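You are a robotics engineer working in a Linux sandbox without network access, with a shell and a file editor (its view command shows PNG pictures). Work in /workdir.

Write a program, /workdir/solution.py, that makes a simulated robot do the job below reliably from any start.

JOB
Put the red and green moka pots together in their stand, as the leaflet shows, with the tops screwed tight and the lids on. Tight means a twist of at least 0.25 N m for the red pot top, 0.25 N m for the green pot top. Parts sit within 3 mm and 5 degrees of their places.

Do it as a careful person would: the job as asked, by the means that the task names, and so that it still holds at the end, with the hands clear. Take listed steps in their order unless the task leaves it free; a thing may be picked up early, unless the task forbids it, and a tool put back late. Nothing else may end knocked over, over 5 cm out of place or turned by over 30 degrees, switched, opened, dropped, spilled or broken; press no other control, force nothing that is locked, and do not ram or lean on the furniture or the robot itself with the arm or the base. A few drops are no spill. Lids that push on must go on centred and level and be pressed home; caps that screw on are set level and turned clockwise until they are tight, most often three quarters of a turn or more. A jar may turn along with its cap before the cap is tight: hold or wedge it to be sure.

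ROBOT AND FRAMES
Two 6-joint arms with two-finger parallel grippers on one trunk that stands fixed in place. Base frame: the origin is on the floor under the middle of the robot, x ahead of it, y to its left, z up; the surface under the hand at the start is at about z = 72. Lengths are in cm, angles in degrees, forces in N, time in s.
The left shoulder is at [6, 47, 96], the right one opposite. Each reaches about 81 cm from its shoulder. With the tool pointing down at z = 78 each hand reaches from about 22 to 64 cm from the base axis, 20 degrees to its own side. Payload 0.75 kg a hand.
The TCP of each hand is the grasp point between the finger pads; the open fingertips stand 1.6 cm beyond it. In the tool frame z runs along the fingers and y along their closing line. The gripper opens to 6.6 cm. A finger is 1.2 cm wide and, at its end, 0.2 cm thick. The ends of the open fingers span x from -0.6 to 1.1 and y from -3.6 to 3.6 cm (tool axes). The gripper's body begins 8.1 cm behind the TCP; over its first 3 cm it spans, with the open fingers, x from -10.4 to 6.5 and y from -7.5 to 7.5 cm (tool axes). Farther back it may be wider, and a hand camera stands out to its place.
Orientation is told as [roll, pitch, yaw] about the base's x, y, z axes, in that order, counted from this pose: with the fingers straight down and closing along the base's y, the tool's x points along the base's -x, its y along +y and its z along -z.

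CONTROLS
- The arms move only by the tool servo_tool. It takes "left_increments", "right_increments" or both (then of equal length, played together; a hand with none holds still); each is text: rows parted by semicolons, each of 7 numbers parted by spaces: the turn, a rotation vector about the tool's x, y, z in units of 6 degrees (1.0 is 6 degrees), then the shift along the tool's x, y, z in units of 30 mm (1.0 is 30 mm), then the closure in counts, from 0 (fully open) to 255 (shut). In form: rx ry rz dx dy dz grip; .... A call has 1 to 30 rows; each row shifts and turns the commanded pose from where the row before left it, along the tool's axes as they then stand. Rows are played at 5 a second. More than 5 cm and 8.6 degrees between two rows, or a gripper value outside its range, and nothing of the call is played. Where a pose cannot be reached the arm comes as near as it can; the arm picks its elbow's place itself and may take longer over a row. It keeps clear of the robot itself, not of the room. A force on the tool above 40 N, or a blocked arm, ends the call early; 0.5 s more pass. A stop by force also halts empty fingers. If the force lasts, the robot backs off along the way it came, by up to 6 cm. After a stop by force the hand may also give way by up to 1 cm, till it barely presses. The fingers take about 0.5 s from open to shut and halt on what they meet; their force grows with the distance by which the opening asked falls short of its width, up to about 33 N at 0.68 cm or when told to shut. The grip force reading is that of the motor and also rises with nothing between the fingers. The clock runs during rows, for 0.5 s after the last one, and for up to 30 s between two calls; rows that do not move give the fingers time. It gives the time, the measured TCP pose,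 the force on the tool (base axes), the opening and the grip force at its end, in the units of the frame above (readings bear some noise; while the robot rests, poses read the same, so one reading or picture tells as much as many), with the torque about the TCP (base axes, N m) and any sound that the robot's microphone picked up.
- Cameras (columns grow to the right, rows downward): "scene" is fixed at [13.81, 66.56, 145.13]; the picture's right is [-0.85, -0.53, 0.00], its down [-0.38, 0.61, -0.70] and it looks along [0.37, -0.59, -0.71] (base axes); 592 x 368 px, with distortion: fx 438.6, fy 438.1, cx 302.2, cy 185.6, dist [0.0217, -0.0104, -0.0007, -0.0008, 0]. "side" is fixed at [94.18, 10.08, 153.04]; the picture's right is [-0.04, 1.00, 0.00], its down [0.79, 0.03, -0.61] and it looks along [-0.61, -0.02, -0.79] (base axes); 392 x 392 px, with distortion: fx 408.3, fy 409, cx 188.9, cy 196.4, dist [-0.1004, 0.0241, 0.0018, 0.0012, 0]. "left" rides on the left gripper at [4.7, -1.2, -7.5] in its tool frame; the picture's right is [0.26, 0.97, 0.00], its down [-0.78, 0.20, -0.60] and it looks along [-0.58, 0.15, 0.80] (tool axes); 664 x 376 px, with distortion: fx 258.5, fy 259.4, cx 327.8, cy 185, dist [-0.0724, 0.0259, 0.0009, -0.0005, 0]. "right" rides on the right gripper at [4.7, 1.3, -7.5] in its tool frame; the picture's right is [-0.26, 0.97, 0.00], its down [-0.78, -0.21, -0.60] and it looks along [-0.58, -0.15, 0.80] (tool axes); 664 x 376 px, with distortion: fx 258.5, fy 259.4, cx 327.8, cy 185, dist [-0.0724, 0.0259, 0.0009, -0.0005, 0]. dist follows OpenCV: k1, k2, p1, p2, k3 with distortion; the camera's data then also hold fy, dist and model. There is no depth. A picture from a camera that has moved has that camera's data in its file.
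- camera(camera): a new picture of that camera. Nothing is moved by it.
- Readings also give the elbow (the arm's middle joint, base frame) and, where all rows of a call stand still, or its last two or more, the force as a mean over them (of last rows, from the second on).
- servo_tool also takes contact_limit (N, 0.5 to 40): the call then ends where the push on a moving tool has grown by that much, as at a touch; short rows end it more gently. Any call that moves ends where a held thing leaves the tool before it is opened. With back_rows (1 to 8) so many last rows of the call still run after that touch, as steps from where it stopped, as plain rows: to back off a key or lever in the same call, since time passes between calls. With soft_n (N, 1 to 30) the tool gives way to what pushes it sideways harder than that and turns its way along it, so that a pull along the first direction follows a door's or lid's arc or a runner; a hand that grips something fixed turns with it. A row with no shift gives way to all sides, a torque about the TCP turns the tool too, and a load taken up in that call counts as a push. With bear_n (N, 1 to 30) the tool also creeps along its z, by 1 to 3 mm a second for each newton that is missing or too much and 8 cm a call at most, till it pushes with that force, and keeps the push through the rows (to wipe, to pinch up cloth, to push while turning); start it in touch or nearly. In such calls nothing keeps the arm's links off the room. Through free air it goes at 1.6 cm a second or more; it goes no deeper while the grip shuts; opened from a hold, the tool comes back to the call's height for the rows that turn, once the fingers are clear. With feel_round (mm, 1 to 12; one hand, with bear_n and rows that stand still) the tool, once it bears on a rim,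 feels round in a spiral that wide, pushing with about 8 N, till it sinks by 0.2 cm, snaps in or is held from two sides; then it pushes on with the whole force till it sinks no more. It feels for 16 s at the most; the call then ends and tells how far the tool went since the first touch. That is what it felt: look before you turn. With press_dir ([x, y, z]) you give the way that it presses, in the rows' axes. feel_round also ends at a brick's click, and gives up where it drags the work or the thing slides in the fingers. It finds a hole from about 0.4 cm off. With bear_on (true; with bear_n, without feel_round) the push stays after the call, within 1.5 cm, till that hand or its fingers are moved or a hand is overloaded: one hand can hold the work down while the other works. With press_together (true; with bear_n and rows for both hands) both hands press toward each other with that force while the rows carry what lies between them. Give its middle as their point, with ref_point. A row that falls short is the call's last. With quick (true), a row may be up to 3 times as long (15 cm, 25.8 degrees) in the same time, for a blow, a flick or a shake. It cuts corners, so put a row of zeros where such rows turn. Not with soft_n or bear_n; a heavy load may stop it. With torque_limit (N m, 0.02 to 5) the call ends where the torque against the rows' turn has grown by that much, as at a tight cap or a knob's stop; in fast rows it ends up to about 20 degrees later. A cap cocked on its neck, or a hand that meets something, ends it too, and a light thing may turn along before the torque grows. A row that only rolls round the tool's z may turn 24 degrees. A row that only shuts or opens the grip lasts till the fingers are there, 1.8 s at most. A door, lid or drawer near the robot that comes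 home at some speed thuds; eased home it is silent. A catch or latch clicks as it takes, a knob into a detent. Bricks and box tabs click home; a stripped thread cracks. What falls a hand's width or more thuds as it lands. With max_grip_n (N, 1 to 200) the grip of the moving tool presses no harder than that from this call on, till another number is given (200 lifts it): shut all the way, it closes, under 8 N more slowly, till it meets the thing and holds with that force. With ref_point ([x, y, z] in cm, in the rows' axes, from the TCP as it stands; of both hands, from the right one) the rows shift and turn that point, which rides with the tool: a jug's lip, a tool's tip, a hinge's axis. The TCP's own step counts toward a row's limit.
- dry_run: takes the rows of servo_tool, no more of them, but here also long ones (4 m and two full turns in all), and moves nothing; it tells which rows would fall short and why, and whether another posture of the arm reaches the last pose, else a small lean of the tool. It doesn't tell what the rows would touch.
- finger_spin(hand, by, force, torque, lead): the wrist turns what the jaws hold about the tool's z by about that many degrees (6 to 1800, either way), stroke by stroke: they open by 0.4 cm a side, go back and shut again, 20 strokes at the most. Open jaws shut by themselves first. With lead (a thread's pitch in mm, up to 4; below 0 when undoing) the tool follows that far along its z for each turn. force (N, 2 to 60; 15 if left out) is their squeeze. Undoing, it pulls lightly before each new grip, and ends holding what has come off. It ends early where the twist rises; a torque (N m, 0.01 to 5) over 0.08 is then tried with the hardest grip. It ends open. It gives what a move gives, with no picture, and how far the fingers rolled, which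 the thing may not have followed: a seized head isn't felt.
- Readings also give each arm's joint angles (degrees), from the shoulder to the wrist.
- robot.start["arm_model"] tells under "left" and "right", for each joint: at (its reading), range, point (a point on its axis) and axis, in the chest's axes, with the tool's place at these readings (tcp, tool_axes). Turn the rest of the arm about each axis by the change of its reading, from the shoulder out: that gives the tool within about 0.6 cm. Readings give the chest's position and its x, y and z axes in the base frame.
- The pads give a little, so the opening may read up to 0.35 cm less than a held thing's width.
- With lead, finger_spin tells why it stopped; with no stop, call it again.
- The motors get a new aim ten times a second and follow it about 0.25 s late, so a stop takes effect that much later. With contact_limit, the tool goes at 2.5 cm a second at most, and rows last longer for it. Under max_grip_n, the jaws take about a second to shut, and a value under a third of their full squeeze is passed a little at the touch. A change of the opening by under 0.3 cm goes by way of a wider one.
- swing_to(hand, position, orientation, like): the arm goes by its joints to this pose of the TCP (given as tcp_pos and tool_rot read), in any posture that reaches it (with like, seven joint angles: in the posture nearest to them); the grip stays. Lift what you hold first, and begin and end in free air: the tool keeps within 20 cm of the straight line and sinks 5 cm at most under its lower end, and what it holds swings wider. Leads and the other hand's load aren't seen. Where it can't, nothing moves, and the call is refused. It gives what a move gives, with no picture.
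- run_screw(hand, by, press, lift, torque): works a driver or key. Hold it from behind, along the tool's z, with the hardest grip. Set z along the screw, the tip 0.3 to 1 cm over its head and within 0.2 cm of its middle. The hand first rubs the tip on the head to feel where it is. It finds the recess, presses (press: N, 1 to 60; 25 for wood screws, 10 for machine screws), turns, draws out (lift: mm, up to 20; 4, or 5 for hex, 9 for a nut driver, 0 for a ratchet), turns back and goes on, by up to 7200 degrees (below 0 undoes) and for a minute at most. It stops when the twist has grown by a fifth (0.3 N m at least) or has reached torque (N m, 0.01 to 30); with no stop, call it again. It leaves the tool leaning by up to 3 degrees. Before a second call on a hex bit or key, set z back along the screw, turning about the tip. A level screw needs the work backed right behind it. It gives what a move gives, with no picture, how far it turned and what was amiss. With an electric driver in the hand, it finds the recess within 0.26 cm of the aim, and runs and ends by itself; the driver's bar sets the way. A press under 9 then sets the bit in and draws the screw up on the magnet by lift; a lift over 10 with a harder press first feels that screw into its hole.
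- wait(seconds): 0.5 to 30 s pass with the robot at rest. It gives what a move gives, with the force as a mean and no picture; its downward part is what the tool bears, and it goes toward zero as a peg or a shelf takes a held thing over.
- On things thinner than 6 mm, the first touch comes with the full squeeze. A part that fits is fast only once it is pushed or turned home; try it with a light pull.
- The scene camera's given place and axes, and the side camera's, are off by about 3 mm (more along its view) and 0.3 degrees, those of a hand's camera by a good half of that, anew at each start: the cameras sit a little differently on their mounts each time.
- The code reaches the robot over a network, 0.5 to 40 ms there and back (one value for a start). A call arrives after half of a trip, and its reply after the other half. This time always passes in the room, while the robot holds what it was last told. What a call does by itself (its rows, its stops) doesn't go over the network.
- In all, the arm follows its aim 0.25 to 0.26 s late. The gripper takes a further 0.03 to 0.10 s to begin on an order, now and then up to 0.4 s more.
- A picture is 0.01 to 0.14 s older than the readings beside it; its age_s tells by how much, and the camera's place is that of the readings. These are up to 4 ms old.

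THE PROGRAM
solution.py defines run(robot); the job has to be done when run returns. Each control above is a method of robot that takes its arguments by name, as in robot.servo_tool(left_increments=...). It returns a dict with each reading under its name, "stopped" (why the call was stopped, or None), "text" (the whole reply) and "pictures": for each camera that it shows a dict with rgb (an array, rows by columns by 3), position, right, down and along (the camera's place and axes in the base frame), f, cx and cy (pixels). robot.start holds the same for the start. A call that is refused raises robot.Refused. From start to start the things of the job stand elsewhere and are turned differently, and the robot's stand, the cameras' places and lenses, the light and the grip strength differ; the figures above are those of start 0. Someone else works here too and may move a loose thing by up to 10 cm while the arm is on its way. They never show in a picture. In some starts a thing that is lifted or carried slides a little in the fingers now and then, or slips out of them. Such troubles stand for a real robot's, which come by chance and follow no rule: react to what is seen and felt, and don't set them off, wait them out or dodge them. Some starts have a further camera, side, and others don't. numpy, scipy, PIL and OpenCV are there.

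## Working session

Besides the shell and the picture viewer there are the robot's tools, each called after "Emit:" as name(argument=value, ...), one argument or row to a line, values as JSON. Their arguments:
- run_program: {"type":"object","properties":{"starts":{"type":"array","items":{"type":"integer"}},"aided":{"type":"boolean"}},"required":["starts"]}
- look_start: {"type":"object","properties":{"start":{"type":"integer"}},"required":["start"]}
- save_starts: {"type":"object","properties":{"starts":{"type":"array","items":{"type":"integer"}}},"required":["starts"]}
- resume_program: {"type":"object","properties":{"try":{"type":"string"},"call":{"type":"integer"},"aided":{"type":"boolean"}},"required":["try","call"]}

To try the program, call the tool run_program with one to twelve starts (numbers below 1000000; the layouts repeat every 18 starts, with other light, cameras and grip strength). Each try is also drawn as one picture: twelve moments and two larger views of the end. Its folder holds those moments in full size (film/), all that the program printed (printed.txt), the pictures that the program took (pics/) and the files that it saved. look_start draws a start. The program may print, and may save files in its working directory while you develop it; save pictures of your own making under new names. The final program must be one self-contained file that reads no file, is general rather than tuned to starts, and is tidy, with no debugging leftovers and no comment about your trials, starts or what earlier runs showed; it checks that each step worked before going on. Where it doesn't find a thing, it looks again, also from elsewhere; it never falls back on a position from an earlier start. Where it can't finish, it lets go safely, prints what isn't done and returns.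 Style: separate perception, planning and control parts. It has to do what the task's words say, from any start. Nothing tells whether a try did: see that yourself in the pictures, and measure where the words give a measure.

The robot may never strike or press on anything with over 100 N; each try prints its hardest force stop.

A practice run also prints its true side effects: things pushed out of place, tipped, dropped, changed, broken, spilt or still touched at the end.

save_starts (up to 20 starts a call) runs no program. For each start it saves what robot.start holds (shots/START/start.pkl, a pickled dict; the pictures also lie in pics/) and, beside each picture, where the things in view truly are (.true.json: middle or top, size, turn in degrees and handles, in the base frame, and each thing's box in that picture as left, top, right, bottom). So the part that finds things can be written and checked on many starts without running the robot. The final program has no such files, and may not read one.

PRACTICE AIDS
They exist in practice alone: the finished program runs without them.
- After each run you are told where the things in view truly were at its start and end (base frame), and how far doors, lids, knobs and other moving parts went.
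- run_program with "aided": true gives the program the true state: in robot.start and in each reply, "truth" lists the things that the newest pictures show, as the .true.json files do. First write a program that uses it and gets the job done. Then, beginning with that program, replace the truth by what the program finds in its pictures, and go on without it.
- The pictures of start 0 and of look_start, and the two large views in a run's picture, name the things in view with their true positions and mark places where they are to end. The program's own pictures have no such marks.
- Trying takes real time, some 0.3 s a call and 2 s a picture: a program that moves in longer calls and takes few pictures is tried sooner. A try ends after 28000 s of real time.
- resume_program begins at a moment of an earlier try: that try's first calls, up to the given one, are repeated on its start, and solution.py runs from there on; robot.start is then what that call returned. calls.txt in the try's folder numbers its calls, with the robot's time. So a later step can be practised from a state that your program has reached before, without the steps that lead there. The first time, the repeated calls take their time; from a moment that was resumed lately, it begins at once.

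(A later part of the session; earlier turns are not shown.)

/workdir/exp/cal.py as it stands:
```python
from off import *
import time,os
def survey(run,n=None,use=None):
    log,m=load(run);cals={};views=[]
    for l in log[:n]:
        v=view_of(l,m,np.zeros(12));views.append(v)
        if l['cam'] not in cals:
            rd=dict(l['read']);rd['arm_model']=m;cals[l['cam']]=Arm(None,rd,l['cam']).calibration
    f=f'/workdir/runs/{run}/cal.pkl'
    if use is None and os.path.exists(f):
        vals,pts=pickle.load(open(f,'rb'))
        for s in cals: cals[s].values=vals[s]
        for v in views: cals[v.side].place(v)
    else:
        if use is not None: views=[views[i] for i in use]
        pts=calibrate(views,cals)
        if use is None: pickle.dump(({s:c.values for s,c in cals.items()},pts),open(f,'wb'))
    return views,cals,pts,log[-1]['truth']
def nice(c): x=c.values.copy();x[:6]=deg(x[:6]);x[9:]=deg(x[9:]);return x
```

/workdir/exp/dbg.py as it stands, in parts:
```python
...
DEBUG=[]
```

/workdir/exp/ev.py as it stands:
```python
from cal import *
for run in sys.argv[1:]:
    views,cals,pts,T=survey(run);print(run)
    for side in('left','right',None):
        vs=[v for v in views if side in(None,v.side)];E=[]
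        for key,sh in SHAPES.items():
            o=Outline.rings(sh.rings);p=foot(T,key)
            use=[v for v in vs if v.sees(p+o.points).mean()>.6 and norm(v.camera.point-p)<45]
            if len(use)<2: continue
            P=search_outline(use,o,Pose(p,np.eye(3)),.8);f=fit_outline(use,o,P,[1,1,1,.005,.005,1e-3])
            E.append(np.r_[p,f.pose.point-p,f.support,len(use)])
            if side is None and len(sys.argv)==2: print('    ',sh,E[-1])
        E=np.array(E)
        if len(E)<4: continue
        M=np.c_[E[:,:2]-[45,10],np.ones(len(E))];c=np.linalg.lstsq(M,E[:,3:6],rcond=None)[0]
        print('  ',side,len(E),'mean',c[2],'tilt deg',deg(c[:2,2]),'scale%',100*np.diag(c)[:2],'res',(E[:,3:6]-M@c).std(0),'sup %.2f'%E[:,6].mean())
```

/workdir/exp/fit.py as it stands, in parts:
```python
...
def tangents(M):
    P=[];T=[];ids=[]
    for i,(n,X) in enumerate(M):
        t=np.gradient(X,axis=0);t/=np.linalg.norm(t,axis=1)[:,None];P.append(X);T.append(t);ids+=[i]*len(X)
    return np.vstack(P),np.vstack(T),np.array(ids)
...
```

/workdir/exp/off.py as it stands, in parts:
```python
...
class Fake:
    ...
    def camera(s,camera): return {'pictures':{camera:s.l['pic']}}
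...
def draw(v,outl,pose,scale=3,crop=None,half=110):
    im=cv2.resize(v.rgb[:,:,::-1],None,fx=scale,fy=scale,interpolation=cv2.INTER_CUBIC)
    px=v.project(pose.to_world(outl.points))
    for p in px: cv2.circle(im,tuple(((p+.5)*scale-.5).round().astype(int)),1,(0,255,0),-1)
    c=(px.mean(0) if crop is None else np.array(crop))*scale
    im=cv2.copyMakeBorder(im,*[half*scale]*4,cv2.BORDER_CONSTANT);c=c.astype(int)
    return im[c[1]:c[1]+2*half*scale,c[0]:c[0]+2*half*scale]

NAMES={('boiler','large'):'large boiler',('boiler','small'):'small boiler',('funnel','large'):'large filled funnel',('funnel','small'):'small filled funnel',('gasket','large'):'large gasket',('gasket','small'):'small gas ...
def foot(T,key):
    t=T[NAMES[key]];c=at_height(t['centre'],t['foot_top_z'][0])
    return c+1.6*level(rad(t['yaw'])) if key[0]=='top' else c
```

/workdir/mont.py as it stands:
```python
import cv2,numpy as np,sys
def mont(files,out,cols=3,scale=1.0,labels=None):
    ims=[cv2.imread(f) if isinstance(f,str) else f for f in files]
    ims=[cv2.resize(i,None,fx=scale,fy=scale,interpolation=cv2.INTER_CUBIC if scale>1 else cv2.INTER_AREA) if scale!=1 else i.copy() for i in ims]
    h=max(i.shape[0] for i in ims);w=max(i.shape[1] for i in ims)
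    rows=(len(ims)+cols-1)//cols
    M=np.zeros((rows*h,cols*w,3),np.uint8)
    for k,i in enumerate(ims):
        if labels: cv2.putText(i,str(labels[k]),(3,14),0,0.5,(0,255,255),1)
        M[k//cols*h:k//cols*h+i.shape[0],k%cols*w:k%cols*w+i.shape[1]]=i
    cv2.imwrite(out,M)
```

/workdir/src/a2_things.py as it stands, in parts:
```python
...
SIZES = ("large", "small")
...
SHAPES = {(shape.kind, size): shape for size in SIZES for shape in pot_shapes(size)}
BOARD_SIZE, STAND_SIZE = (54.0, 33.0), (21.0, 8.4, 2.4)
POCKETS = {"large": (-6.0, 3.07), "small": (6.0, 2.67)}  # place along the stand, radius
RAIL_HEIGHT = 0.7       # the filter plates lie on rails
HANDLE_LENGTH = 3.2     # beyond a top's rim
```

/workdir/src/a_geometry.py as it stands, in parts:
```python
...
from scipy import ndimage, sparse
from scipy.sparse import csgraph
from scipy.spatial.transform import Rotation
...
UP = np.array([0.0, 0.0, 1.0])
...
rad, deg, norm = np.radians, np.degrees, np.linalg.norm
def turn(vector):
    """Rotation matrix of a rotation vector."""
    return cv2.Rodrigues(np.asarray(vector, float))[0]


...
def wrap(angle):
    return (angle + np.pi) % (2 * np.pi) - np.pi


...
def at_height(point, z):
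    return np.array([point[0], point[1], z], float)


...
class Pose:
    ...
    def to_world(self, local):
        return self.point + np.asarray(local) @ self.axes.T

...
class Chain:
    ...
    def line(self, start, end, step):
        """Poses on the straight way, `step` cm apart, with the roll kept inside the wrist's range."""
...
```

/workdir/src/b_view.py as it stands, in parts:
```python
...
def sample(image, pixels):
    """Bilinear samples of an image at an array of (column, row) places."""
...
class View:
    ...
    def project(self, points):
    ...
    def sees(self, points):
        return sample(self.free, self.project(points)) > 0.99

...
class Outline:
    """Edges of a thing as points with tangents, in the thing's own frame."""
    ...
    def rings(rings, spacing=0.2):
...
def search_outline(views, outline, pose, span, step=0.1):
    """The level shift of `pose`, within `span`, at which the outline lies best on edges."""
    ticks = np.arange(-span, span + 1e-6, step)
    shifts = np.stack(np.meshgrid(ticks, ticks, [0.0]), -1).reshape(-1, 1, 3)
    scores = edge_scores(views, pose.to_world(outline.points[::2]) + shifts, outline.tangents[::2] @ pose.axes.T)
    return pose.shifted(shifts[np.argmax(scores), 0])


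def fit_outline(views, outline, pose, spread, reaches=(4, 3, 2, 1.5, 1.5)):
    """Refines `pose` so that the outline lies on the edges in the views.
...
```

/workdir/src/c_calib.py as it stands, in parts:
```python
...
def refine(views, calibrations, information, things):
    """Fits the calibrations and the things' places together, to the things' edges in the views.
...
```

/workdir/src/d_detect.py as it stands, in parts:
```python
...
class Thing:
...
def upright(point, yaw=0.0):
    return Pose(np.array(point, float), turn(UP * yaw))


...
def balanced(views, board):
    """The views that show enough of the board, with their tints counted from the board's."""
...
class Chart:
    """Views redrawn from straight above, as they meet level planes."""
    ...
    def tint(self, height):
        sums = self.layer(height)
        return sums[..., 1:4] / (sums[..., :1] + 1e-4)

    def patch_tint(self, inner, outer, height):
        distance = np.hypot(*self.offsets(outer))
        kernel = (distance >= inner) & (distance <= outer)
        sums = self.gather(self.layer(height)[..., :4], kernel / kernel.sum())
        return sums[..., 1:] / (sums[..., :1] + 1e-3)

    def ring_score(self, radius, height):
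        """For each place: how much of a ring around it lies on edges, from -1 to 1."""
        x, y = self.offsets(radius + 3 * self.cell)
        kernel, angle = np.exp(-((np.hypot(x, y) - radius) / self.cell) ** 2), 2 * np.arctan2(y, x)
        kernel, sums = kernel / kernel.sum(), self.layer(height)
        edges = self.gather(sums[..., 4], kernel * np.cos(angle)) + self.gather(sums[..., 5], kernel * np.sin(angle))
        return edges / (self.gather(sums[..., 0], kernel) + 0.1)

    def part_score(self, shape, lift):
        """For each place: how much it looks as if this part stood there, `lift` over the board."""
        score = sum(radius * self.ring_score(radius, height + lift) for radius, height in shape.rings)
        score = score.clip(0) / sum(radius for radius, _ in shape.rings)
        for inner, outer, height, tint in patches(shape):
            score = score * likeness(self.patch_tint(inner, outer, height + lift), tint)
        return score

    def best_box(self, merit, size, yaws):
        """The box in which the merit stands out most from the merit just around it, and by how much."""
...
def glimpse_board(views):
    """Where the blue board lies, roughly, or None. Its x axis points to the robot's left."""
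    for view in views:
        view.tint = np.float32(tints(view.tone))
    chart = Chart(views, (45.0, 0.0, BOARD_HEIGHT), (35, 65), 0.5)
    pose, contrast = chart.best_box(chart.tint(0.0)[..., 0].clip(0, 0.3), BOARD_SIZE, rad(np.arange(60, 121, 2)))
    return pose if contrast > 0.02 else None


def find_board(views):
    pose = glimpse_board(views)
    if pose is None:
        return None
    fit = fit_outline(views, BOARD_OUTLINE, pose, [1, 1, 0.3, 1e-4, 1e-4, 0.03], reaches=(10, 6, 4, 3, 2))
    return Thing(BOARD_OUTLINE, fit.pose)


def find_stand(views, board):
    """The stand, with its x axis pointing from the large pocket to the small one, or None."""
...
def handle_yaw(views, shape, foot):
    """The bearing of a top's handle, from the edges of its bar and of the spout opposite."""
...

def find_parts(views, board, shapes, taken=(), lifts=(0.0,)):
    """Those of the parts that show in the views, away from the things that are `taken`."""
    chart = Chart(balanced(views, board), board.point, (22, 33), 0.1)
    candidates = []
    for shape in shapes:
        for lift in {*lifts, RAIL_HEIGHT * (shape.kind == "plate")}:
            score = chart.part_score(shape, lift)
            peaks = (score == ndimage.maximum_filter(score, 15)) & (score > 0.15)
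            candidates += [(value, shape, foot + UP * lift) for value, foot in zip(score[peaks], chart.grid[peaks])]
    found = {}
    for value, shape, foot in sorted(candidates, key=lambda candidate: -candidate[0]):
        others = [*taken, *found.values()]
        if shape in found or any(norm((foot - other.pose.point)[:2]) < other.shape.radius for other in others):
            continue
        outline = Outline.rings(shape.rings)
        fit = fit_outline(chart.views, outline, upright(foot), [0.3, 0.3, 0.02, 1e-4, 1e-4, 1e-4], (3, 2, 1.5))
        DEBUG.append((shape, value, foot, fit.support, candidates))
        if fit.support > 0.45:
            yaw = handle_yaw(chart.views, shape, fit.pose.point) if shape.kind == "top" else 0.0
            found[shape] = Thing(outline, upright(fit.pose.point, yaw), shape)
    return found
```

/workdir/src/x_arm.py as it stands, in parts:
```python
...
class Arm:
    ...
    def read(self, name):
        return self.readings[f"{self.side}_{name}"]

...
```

View /workdir/v/m.png

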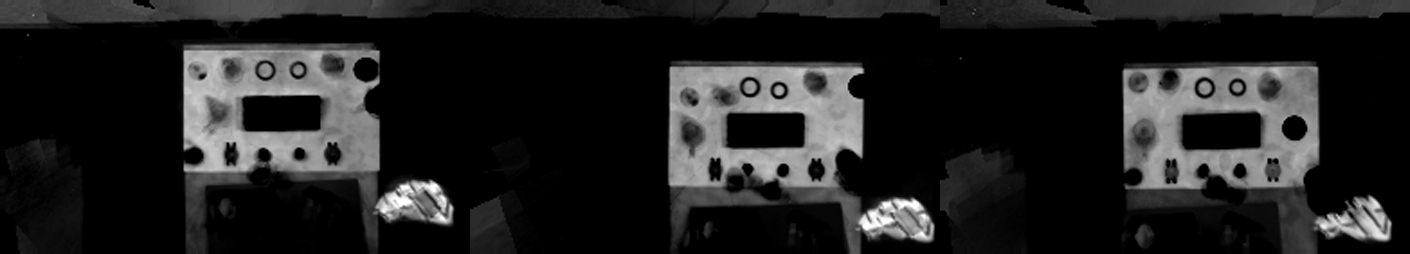

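```bash
cd /workdir; export OMP_NUM_THREADS=1 OPENBLAS_NUM_THREADS=1; python3 - <<'E'
p='/workdir/src/d_detect.py';s=open(p).read()
s=s.replace('''    pose, contrast = chart.best_box(chart.tint(0.0)[..., 0].clip(0, 0.3), BOARD_SIZE, rad(np.arange(60, 121, 2)))
''','''    blue, green, _ = cv2.split(chart.tint(0.0))
    pose, contrast = chart.best_box((blue - 2 * np.abs(green)).clip(0, 0.2), BOARD_SIZE, rad(np.arange(60, 121, 2)))
''')
s=s.replace("if fit.support > 0.45:","if fit.support > 0.25:")
open(p,'w').write(s)
E
cat > exp/det.py <<'E'
from cal import *
import off
def rigid(F,T):
    a=np.array([foot(T,k) for k,sh in SHAPES.items() if sh in F]);b=np.array([F[sh].pose.point for k,sh in SHAPES.items() if sh in F]);ok=norm(a-b,axis=1)<2
    ma,mb=a[ok].mean(0),b[ok].mean(0);x,y=a[ok]-ma,b[ok]-mb;R=turn(UP*math.atan2(np.cross(x,y)[:,2].sum(),(x*y)[:,:2].sum()))
    return lambda p:(p-ma)@R.T+mb
if __name__=='__main__':
  for run in sys.argv[1:]:
    views,cals,info,T=survey(run);t=time.time();off.DEBUG.clear()
    B=find_board(views);S=find_stand(views,B.pose);t1=time.time()
    B.pose.point[2]=S.pose.point[2]
    F=find_parts(views,B.pose,list(SHAPES.values()));t2=time.time();g=rigid(F,T)
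    C=off.DEBUG[0][4];P={sh:g(foot(T,k)) for k,sh in SHAPES.items()};sc=[];mg=[];fl=[]
    for sh,p in P.items():
        sc.append(max([x[0] for x in C if x[1]==sh and norm(x[2]-p)<.5]+[0]));mg.append(sc[-1]-max([x[0] for x in C if x[1]!=sh and norm((x[2]-p)[:2])<2]+[0]))
        fl.append(max([x[0] for x in C if x[1]==sh and min(norm((x[2]-q)[:2])-s.radius for s,q in P.items())>0]+[0]))
        if sh not in F or norm(F[sh].pose.point-p)>.35: print('   BAD',sh,sh in F and F[sh].pose.point-p)
    N=list(P);i,j,k=np.argmin(sc),np.argmin(mg),np.argmax(fl)
    e0=np.array([F[sh].pose.point-P[sh] for sh in F]).std(0);c0={s:nice(c) for s,c in cals.items()}
    t3=time.time();refine(views,cals,info,[S,*F.values()]);t3=time.time()-t3;g=rigid(F,T);e1=np.array([F[sh].pose.point-g(foot(T,k)) for k,sh in SHAPES.items() if sh in F]).std(0)
    print(run[4:],'%.0f+%.0f+%.0fs'%(t1-t,t2-t1,t3),'board',(B.pose.point-g(at_height(T['moka parts board']['centre'],73.2)))[:2],'stand',(S.pose.point-g(at_height(T['pot stand']['centre'],73.2)))[:2],'%.0f'%deg(wrap(S.yaw-rad(T['pot stand']['yaw']))),
      'low %s %.2f margin %s %.2f false %s %.2f'%(N[i],sc[i],N[j],mg[j],N[k],fl[k]),'handle',[round(deg(wrap(F[SHAPES['top',z]].yaw-rad(T[NAMES['top',z]]['yaw']+180)))) for z in SIZES if SHAPES['top',z] in F],e0[:2],e1[:2],'z %.2f'%S.pose.point[2])
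    pickle.dump(({s:c.values for s,c in cals.items()},info),open(f'/workdir/runs/{run}/cal2.pkl','wb'))
E
python3 exp/det.py 019_start{9,10,11,12,13} 018_start{0,1,2,3} > /tmp/a.txt 2>&1 & python3 exp/det.py 019_start{14,15,16,17,21} 018_start{4,5,6,7,8} > /tmp/b.txt 2>&1; wait; cat /tmp/a.txt /tmp/b.txt
```

```text
start9 2+18+3s board [ 0.02 -0.02] stand [ 0.01 -0.01] 1 low small boiler 0.51 margin large gasket 0.08 false small plate 0.24 handle [-1, 0] [0.06 0.08] [0.03 0.05] z 73.18
start10 3+19+2s board [0.03 0.05] stand [ 0.02 -0.03] 1 low small plate 0.54 margin large boiler 0.17 false small plate 0.28 handle [2, 0] [0.03 0.07] [0.03 0.05] z 73.18
start11 3+18+2s board [-0.04  0.2 ] stand [ 0.01 -0.03] -0 low small plate 0.52 margin large gasket 0.18 false small plate 0.35 handle [0, 3] [0.03 0.08] [0.03 0.05] z 73.12
   BAD small gasket False
   BAD small plate [-22.89  17.93  -0.03]
start12 3+20+3s board [-0.01  0.05] stand [ 0.01 -0.01] 1 low small plate 0.51 margin small gasket -0.03 false small boiler 0.26 handle [4, 4] [6.58 5.16] [6.58 5.15] z 73.14
start13 3+21+2s board [0.05 0.03] stand [-0.04 -0.02] 1 low large boiler 0.57 margin large boiler 0.17 false small plate 0.34 handle [1, -2] [0.06 0.05] [0.05 0.03] z 73.48
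start0 3+20+2s board [-0.03 -0.04] stand [-0.05 -0.01] 1 low small plate 0.40 margin small plate 0.14 false large funnel 0.28 handle [-3, 3] [0.03 0.02] [0.02 0.03] z 73.20
start1 3+19+2s board [0.08 0.03] stand [0.02 0.01] 0 low small plate 0.46 margin large boiler 0.17 false large plate 0.39 handle [0, -1] [0.05 0.03] [0.05 0.03] z 73.26
start2 3+17+1s board [-0.04 -0.03] stand [-0.03  0.01] -0 low large plate 0.47 margin large plate 0.19 false large plate 0.29 handle [-2, -1] [0.03 0.02] [0.03 0.02] z 73.05
start3 3+17+1s board [ 0.1  -0.06] stand [0.01 0.04] 1 low small boiler 0.40 margin large gasket 0.03 false small boiler 0.31 handle [0, -1] [0.05 0.07] [0.04 0.06] z 73.41
start14 2+18+2s board [0.02 0.04] stand [-0.01  0.01] -1 low small plate 0.58 margin large funnel 0.21 false small plate 0.38 handle [0, -4] [0.03 0.02] [0.03 0.02] z 73.23
start15 3+18+3s board [0.15 0.07] stand [ 0.   -0.01] -0 low small lid 0.55 margin large boiler 0.22 false small plate 0.27 handle [1, 0] [0.05 0.03] [0.05 0.04] z 73.51
start16 3+18+2s board [0.   0.19] stand [-0.04  0.05] 0 low small plate 0.52 margin large gasket 0.18 false small plate 0.33 handle [-2, -1] [0.06 0.04] [0.04 0.04] z 73.30
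start17 3+20+3s board [0.03 0.17] stand [-0.04  0.06] 1 low small funnel 0.56 margin large boiler 0.23 false small plate 0.34 handle [0, 1] [0.05 0.03] [0.05 0.04] z 73.24
start21 3+20+3s board [0.06 0.08] stand [-0.02  0.  ] 1 low small plate 0.49 margin small plate 0.21 false small plate 0.23 handle [0, 2] [0.04 0.04] [0.04 0.04] z 73.44
start4 3+19+2s board [0.04 0.11] stand [0.02 0.  ] 1 low small plate 0.50 margin large boiler 0.19 false small plate 0.32 handle [1, 2] [0.03 0.03] [0.03 0.03] z 73.17
start5 3+17+2s board [-0.09  0.02] stand [0.01 0.01] 0 low small plate 0.33 margin small plate 0.14 false large plate 0.30 handle [0, 3] [0.03 0.04] [0.03 0.03] z 73.18
start6 3+16+2s board [0.1 0.1] stand [0.02 0.01] -1 low small plate 0.51 margin large gasket 0.17 false large plate 0.37 handle [-1, -4] [0.05 0.04] [0.02 0.02] z 73.14
start7 3+13+1s board [-0.04 -0.04] stand [-0.   -0.01] 0 low small plate 0.38 margin small plate 0.16 false large plate 0.33 handle [-2, 5] [0.02 0.01] [0.02 0.01] z 73.22
start8 2+12+1s board [0.16 0.06] stand [0.02 0.02] -0 low small plate 0.32 margin large gasket 0.10 false large plate 0.35 handle [0, 3] [0.04 0.05] [0.04 0.04] z 73.35
```

```bash
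cd /workdir; export OMP_NUM_THREADS=1 OPENBLAS_NUM_THREADS=1; cat > /tmp/t.py <<'E'
import sys;sys.path.insert(0,'/workdir/exp')
from cal import *
ims=[]
for r,key in(('019_start12',('gasket','small')),('019_start9',('gasket','large')),('018_start8',('plate','small')),('019_start10',('plate','large')),('019_start9',('boiler','large'))):
    views,cals,info,T=survey(r);p=foot(T,key);sh=SHAPES[key];o=Outline.rings(sh.rings)
    use=sorted([v for v in views if v.sees(p+o.points).mean()>.9],key=lambda v:norm(v.camera.point-p))
    P=fit_outline(use,o,search_outline(use,o,upright(p),1),[1,1,.5,.005,.005,1e-3]).pose
    for v in (use*6)[:6]:
        o2=Outline(o.points[::4],o.tangents[::4]);ims.append(draw(v,o2,P,3,half=40))
mont(ims,'/workdir/v/m.png',6,1)
E
python3 /tmp/t.py
```

```text
(no output)
```

View /workdir/v/m.png

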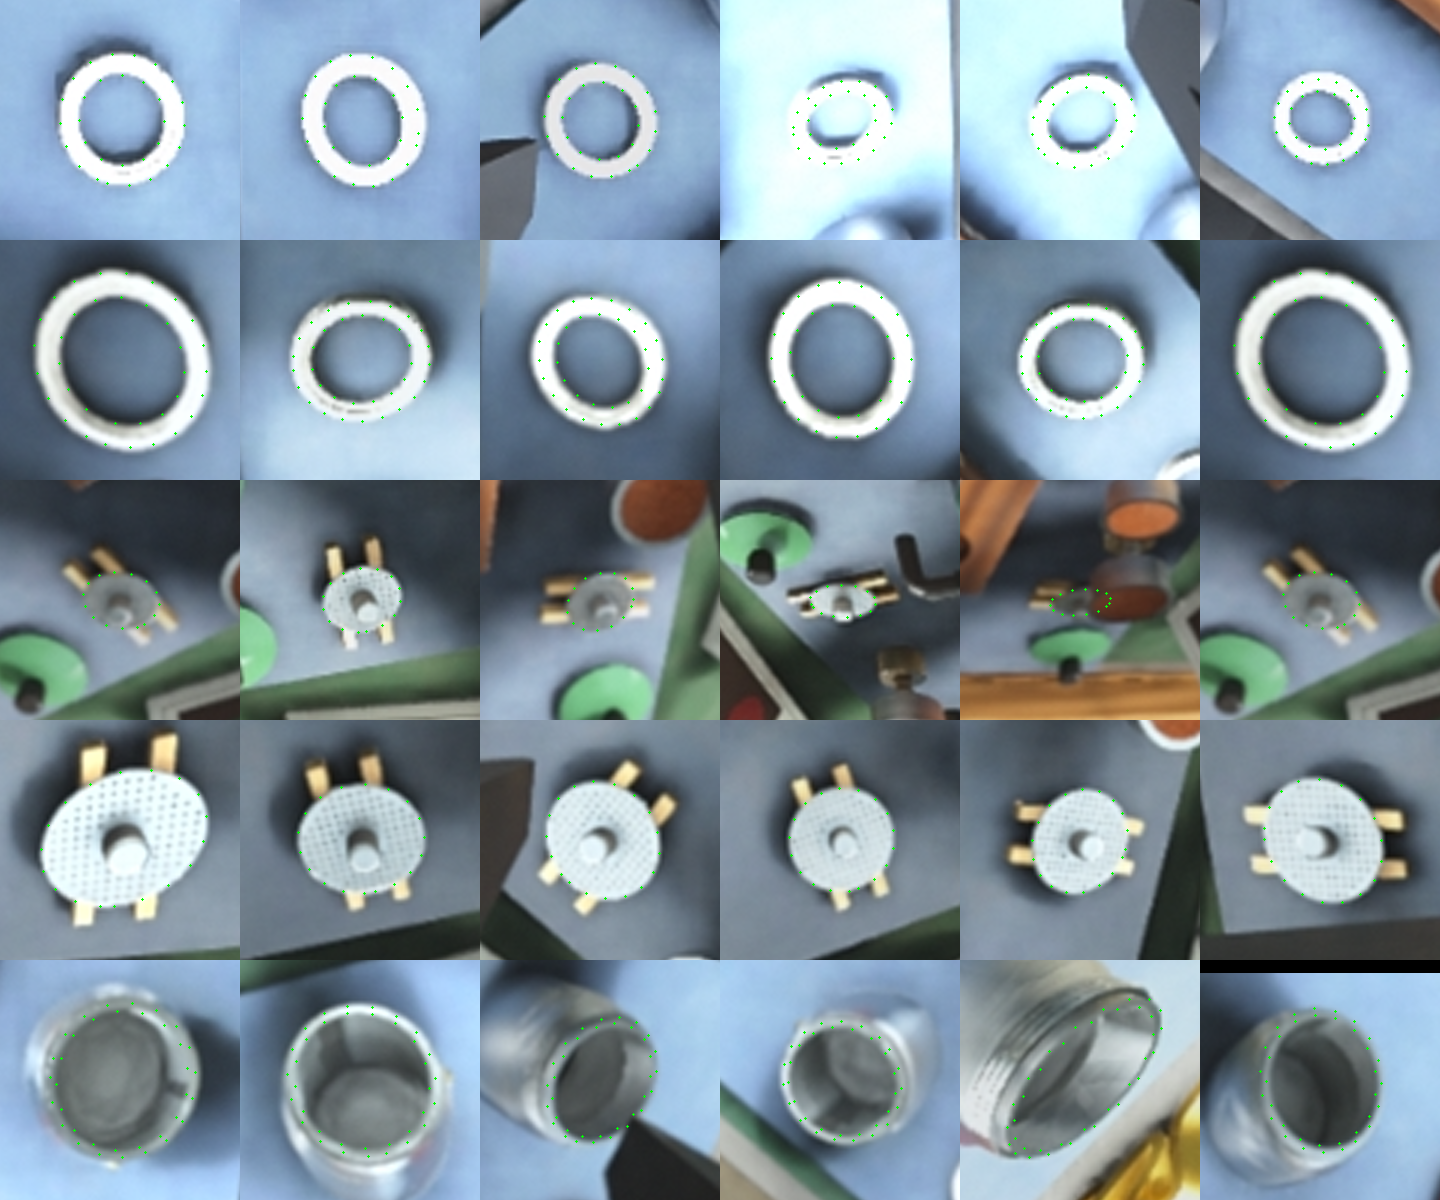

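```bash
cd /workdir; export OMP_NUM_THREADS=1 OPENBLAS_NUM_THREADS=1; python3 - <<'E'
p='/workdir/src/d_detect.py';s=open(p).read()
old=s[s.index('        score = sum(radius * self.ring_score'):s.index('        for inner, outer, height, tint in patches')]
s=s.replace(old,'''        score = sum(radius * self.ring_score(radius, height + lift) for radius, height in shape.rings)
        score = score / sum(radius for radius, _ in shape.rings)
        if shape.kind == "plate":  # unlike a gasket, it has a knob and no hole
            score += 0.5 * self.ring_score(0.55, 1.2 + lift) - 0.1
            score -= 0.7 * self.ring_score(shape.radius - 0.7, 0.15 + lift).clip(0)
        score = score.clip(0)
''')
old=s[s.index('def find_parts'):]
s=s.replace(old,'''def find_parts(views, board, shapes, taken=(), lifts=(0.0,)):
    """Those of the parts that show in the views, away from the things that are `taken`."""
    chart = Chart(balanced(views, board), board.point, (22, 33), 0.125)
    candidates = []
    for i, shape in enumerate(shapes):
        for lift in {*lifts, RAIL_HEIGHT * (shape.kind == "plate")}:
            score = chart.part_score(shape, lift)
            peaks = (score == ndimage.maximum_filter(score, 15)) & (score > 0.2)
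            candidates += [(value, i, foot + UP * lift) for value, foot in zip(score[peaks], chart.grid[peaks])
                           if all(norm((foot - other.pose.point)[:2]) > other.shape.radius for other in taken)]
    DEBUG.append([(v,shapes[i],f) for v,i,f in candidates])
    sites, feet, scores = [], {}, np.zeros((len(shapes), len(candidates)))
    for value, i, foot in sorted(candidates, key=lambda candidate: -candidate[0]):
        site = next((j for j, other in enumerate(sites) if norm((foot - other)[:2]) < 3.3), len(sites))
        if site == len(sites):
            sites.append(foot)
        if value > scores[i, site]:
            scores[i, site], feet[i, site] = value, foot
    found = {}
    for i, site in zip(*linear_sum_assignment(scores, maximize=True)):
        if scores[i, site] > 0.28:
            shape, outline = shapes[i], Outline.rings(shapes[i].rings)
            foot = fit_outline(chart.views, outline, upright(feet[i, site]), [0.3, 0.3, 0.02, 1e-4, 1e-4, 1e-4],
                               reaches=(3, 2, 1.5)).pose.point
            yaw = handle_yaw(chart.views, shape, foot) if shape.kind == "top" else 0.0
            found[shape] = Thing(outline, upright(foot, yaw), shape)
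    return found


''')
open(p,'w').write(s)
p='/workdir/src/a_geometry.py';s=open(p).read()
s=s.replace("from scipy.sparse import csgraph","from scipy.optimize import linear_sum_assignment\nfrom scipy.sparse import csgraph");open(p,'w').write(s)
p='/workdir/exp/det.py';s=open(p).read()
s=s.replace("C=off.DEBUG[0][4]","C=off.DEBUG[0]")
s=s.replace("""'board',(B.pose.point-g(at_height(T['moka parts board']['centre'],73.2)))[:2],'stand',(S.pose.point-g(at_height(T['pot stand']['centre'],73.2)))[:2],'%.0f'%deg(wrap(S.yaw-rad(T['pot stand']['yaw']))),""","")
s=s.replace(""",'handle',[round(deg(wrap(F[SHAPES['top',z]].yaw-rad(T[NAMES['top',z]]['yaw']+180)))) for z in SIZES if SHAPES['top',z] in F],e0[:2],e1[:2],'z %.2f'%S.pose.point[2])""",")")
open(p,'w').write(s)
E
python3 exp/det.py 019_start{9,10,11,12,13} 018_start{0,1,2,3} > /tmp/a.txt 2>&1 & python3 exp/det.py 019_start{14,15,16,17,21} 018_start{4,5,6,7,8} > /tmp/b.txt 2>&1; wait; cat /tmp/a.txt /tmp/b.txt; sed -i "s#f=f'/workdir/runs/{run}/cal.pkl'#f=f'/workdir/runs/{run}/'+os.environ.get('CAL','cal')+'.pkl'#" exp/cal.py;  CAL=cal2 python3 exp/ev.py 019_start{9,11,13,15,21} 018_start3 | grep -v None
```

```text
start9 2+14+2s low small boiler 0.52 margin large gasket 0.06 false large plate 0.28
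start10 3+14+2s low small plate 0.47 margin small plate 0.16 false small plate 0.25
start11 2+13+2s low small plate 0.46 margin small plate 0.15 false small plate 0.32
start12 2+10+2s low small plate 0.45 margin small gasket 0.10 false small boiler 0.29
start13 2+15+2s low small plate 0.52 margin large gasket 0.16 false small plate 0.36
start0 3+14+2s low small plate 0.33 margin small plate 0.12 false large funnel 0.30
start1 3+15+2s low small plate 0.42 margin large boiler 0.16 false large plate 0.30
start2 3+14+2s low large plate 0.42 margin small plate 0.19 false large plate 0.24
start3 3+16+2s low small boiler 0.41 margin large gasket 0.02 false small boiler 0.33
start14 2+13+2s low small plate 0.51 margin large funnel 0.17 false small plate 0.40
start15 3+14+2s low small plate 0.53 margin small plate 0.22 false small plate 0.34
start16 2+12+2s low small plate 0.49 margin large gasket 0.15 false small plate 0.33
start17 2+12+2s low large plate 0.51 margin large boiler 0.21 false small plate 0.39
start21 2+14+2s low small plate 0.41 margin small plate 0.12 false large lid 0.21
start4 2+13+2s low small plate 0.47 margin large boiler 0.16 false large plate 0.26
   BAD small plate False
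start5 2+14+2s low small plate 0.27 margin large gasket 0.19 false large plate 0.29
start6 3+14+2s low small plate 0.44 margin large gasket 0.16 false small plate 0.29
start7 3+16+2s low small plate 0.35 margin large gasket 0.18 false small plate 0.27
start8 3+15+2s low small plate 0.29 margin large gasket 0.15 false large funnel 0.26
019_start9
   left 9 mean [0.06 0.65 0.06] tilt deg [-0.15 -0.34] scale% [0.28 0.18] res [0.03 0.03 0.05] sup 0.79
   right 9 mean [0.05 0.55 0.04] tilt deg [0.31 0.1 ] scale% [ 0.09 -0.08] res [0.03 0.04 0.06] sup 0.81
019_start11
   left 11 mean [-0.11 -0.42 -0.04] tilt deg [-0.42  0.05] scale% [0.2 0.1] res [0.02 0.02 0.06] sup 0.80
   right 7 mean [-0.14 -0.32 -0.06] tilt deg [ 0.04 -0.28] scale% [ 0.   -0.16] res [0.02 0.02 0.04] sup 0.90
019_start13
   left 11 mean [0.02 0.44 0.33] tilt deg [ 0.38 -0.14] scale% [0.26 0.21] res [0.06 0.05 0.1 ] sup 0.77
   right 9 mean [0.08 0.51 0.25] tilt deg [ 0.22 -0.34] scale% [0.47 0.64] res [0.05 0.03 0.06] sup 0.82
019_start15
   left 12 mean [ 0.13 -0.18  0.33] tilt deg [0.23 0.13] scale% [ 0.07 -0.05] res [0.06 0.04 0.08] sup 0.79
   right 8 mean [ 0.11 -0.17  0.39] tilt deg [0.49 0.15] scale% [-0.16 -0.1 ] res [0.03 0.02 0.03] sup 0.84
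019_start21
   left 11 mean [0.18 0.5  0.28] tilt deg [0.26 0.1 ] scale% [0.06 0.04] res [0.07 0.05 0.08] sup 0.81
   right 8 mean [0.15 0.46 0.39] tilt deg [0.34 0.36] scale% [ 0.05 -0.35] res [0.02 0.04 0.02] sup 0.87
018_start3
   left 9 mean [0.14 0.48 0.35] tilt deg [ 0.78 -0.14] scale% [0.06 0.  ] res [0.02 0.05 0.07] sup 0.85
   right 5 mean [0.06 0.18 0.51] tilt deg [0.24 0.93] scale% [ 0.47 -1.11] res [0.01 0.01 0.02] sup 0.93
```

```bash
cd /workdir; export OMP_NUM_THREADS=1 OPENBLAS_NUM_THREADS=1; cat > /tmp/t.py <<'E'
import sys;sys.path.insert(0,'/workdir/exp')
from det import *
for r in sys.argv[1:]:
    views,cals,info,T=survey(r);B=find_board(views);S=find_stand(views,B.pose);B.pose.point[2]=S.pose.point[2]
    ch=Chart(balanced(views,B.pose),B.pose.point,(22,33),.125)
    for z in SIZES:
      sh=SHAPES['plate',z]
      for lift in(0.7,0):
        sc=ch.part_score(sh,lift);pk=(sc==ndimage.maximum_filter(sc,15))&(sc>.25)
        for i,j in zip(*np.nonzero(pk)):
            p=ch.grid[i,j];near=min(NAMES,key=lambda k:norm((foot(T,k)-p)[:2]));d=norm((foot(T,near)-p)[:2])
            if d<1.2 and (near!=('plate',z) or lift==0): continue
            print(r[4:],z,lift,(p-B.pose.point)[:2].round(1),'%.2f'%sc[i,j],near if d<4 else '','ring %.2f knob %.2f hole %.2f'%(ch.ring_score(sh.radius,.15+lift)[i,j],ch.ring_score(.55,1.2+lift)[i,j],ch.ring_score(sh.radius-.7,.15+lift)[i,j]),ch.patch_tint(.7,1.3,.15+lift)[i,j])
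E
python3 /tmp/t.py 019_start{14,17} > /tmp/a.txt & python3 /tmp/t.py 018_start{5,8} > /tmp/b.txt; wait; cat /tmp/a.txt /tmp/b.txt
```

```text
start14 large 0.7 [11.5  4.9] 0.26  ring 0.31 knob 0.78 hole 0.37 [-0.29  0.02  0.05]
start14 large 0.7 [11.9 13.9] 0.59 ('plate', 'large') ring 0.63 knob 0.13 hole 0.00 [-0.18 -0.    0.25]
start14 small 0.7 [11.2 -5.1] 0.32  ring 0.43 knob 0.63 hole 0.07 [-0.35  0.02 -0.13]
start14 small 0.7 [11.4  4.9] 0.40  ring 0.50 knob 0.76 hole 0.27 [-0.31  0.02 -0.01]
start14 small 0.7 [ 11.5 -14.1] 0.51 ('plate', 'small') ring 0.58 knob 0.13 hole 0.05 [-0.19  0.    0.25]
start14 small 0 [11.8 -5.2] 0.31  ring 0.38 knob 0.68 hole 0.07 [-0.34  0.02 -0.13]
start14 small 0 [11.8  4.8] 0.34  ring 0.42 knob 0.76 hole 0.28 [-0.32  0.02 -0.02]
start17 large 0.7 [11.5  4.9] 0.26  ring 0.34 knob 0.83 hole 0.39 [-0.31  0.02 -0.04]
start17 large 0.7 [11.8 14. ] 0.51 ('plate', 'large') ring 0.57 knob 0.11 hole 0.02 [-0.21  0.    0.22]
start17 small 0.7 [11.2 -5.1] 0.32  ring 0.46 knob 0.75 hole 0.20 [-0.36  0.02 -0.12]
start17 small 0.7 [11.4  4.8] 0.39  ring 0.52 knob 0.75 hole 0.24 [-0.32  0.02 -0.11]
start17 small 0.7 [ 11.5 -14.1] 0.51 ('plate', 'small') ring 0.59 knob 0.16 hole 0.06 [-0.24 -0.    0.25]
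start17 small 0 [11.6 -5.2] 0.32  ring 0.44 knob 0.63 hole 0.00 [-0.37  0.02 -0.19]
start17 small 0 [11.8  4.9] 0.32  ring 0.40 knob 0.73 hole 0.17 [-0.32  0.02 -0.13]
start5 large 0.7 [11.8 14.1] 0.47 ('plate', 'large') ring 0.57 knob 0.18 hole 0.01 [-0.24 -0.02  0.16]
start5 large 0 [ 2.9 32.2] 0.29  ring 0.22 knob 0.51 hole 0.04 [-0.28 -0.02  0.18]
start5 small 0.7 [11.4 -4.9] 0.28  ring 0.38 knob 0.58 hole 0.09 [-0.34  0.02 -0.12]
start5 small 0.7 [ 11.6 -13.8] 0.27 ('plate', 'small') ring 0.34 knob 0.19 hole 0.07 [-0.21 -0.    0.09]
start5 small 0 [11.9 -5. ] 0.27  ring 0.36 knob 0.55 hole 0.02 [-0.35  0.03 -0.16]
start8 large 0.7 [11.8 14.1] 0.37 ('plate', 'large') ring 0.52 knob 0.23 hole 0.06 [-0.09  0.01  0.09]
start8 small 0.7 [ 11.6 -13.9] 0.29 ('plate', 'small') ring 0.38 knob 0.30 hole 0.10 [-0.13  0.01  0.05]
```

```bash
cd /workdir; export OMP_NUM_THREADS=1 OPENBLAS_NUM_THREADS=1; python3 - <<'E'
p='/workdir/src/d_detect.py';s=open(p).read()
s=s.replace('''        if shape.kind == "plate":  # unlike a gasket, it has a knob and no hole
            score += 0.5 * self.ring_score(0.55, 1.2 + lift) - 0.1
            score -= 0.7 * self.ring_score(shape.radius - 0.7, 0.15 + lift).clip(0)
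''','''        if shape.kind == "plate":  # unlike a gasket, it has no hole
            score -= self.ring_score(shape.radius - 0.7, 0.15 + lift).clip(0)
''')
s=s.replace('''    candidates = []
    for i, shape in enumerate(shapes):
        for lift in {*lifts, RAIL_HEIGHT * (shape.kind == "plate")}:
            score = chart.part_score(shape, lift)
''','''    to_holder = np.min([norm(chart.grid - board.to_world(place), axis=2) for place in HOLDERS], axis=0)
    candidates = []
    for i, shape in enumerate(shapes):
        for lift in {*lifts, RAIL_HEIGHT * (shape.kind == "plate")}:
            score = chart.part_score(shape, lift) * (shape.kind == "funnel" or to_holder > 2.0)
''')
s=s.replace("if scores[i, site] > 0.28:","if scores[i, site] > 0.25:")
open(p,'w').write(s)
p='/workdir/src/a2_things.py';s=open(p).read()
s=s.replace("RAIL_HEIGHT = 0.7       # the filter plates lie on rails\n","""HOLDERS = ((5.0, -11.5, 0.0), (-5.0, -11.5, 0.0))  # on the board, for the funnels
RAILS = ((14.0, -11.5, 0.0), (-14.0, -11.5, 0.0))  # on the board, for the filter plates
HOLDER_RADIUS, HOLDER_HEIGHT, RAIL_HEIGHT = 1.5, 1.6, 0.7
""").replace("HANDLE_LENGTH = 3.2     #","HANDLE_LENGTH = 3.2  #")
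open(p,'w').write(s)
E
python3 exp/det.py 019_start{9,10,11,12,13} 018_start{0,1,2,3} > /tmp/a.txt 2>&1 & python3 exp/det.py 019_start{14,15,16,17,21} 018_start{4,5,6,7,8} > /tmp/b.txt 2>&1; wait; cat /tmp/a.txt /tmp/b.txt
cat > /tmp/t.py <<'E'
import sys;sys.path.insert(0,'/workdir/exp')
from det import *
views,cals,info,T=survey('019_start14');B=find_board(views);ims=[]
for h in(.7,1.6):
    xs=np.arange(-6,6,.04);ys=np.arange(-19,19,.04);g=B.pose.to_world(np.stack(np.meshgrid(ys,xs-11.5,[h]),-1)[:,:,0]);S=0;W=0
    for v in views:
        px=v.project(g);w=(sample(v.free,px)[...,None]>.99)*((v.camera.point-g)[...,2:]/((v.camera.point-g)**2).sum(2,keepdims=True)*20)**4;S=S+w*sample(v.tone,px);W=W+w
    im=(S/(W+1e-9)*255).clip(0,255).astype(np.uint8)[:,:,::-1].copy()
    for k in range(0,951,25): cv2.line(im,(k,0),(k,6),(0,0,255))
    for k in range(0,301,25): cv2.line(im,(0,k),(6,k),(0,0,255))
    ims.append(im)
mont(ims,'/workdir/v/m.png',1,1)
E
python3 /tmp/t.py
```

```text
start9 3+16+2s low large plate 0.52 margin large gasket 0.06 false large funnel 0.22
start10 3+15+2s low small plate 0.39 margin small plate 0.16 false large plate 0.26
start11 3+14+2s low small plate 0.46 margin large gasket 0.16 false small boiler 0.21
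start12 3+14+3s low small plate 0.50 margin small gasket 0.10 false small boiler 0.29
start13 3+14+2s low small plate 0.54 margin large gasket 0.16 false small plate 0.23
   BAD small plate False
start0 3+15+2s low small plate 0.24 margin large gasket 0.15 false large funnel 0.30
start1 3+15+2s low small plate 0.43 margin large boiler 0.16 false large plate 0.31
start2 3+15+2s low large plate 0.46 margin large gasket 0.22 false large plate 0.32
start3 3+12+1s low small boiler 0.41 margin large gasket 0.02 false small boiler 0.33
start14 3+16+2s low small plate 0.53 margin large funnel 0.17 false large plate 0.21
start15 3+14+3s low small plate 0.55 margin large boiler 0.23 false small plate 0.29
start16 3+14+2s low small plate 0.49 margin large gasket 0.15 false small plate 0.25
start17 3+14+2s low small plate 0.51 margin large boiler 0.21 false large boiler 0.00
start21 3+14+2s low small plate 0.41 margin small funnel 0.23 false large lid 0.21
start4 3+15+2s low small plate 0.43 margin large boiler 0.16 false small plate 0.28
   BAD small plate False
start5 3+14+2s low small plate 0.25 margin large gasket 0.19 false small plate 0.24
start6 3+15+2s low small plate 0.45 margin large gasket 0.16 false large plate 0.27
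start7 3+12+1s low small plate 0.31 margin large gasket 0.18 false small plate 0.27
   BAD small plate False
start8 2+10+1s low small plate 0.24 margin large gasket 0.15 false large plate 0.27
```

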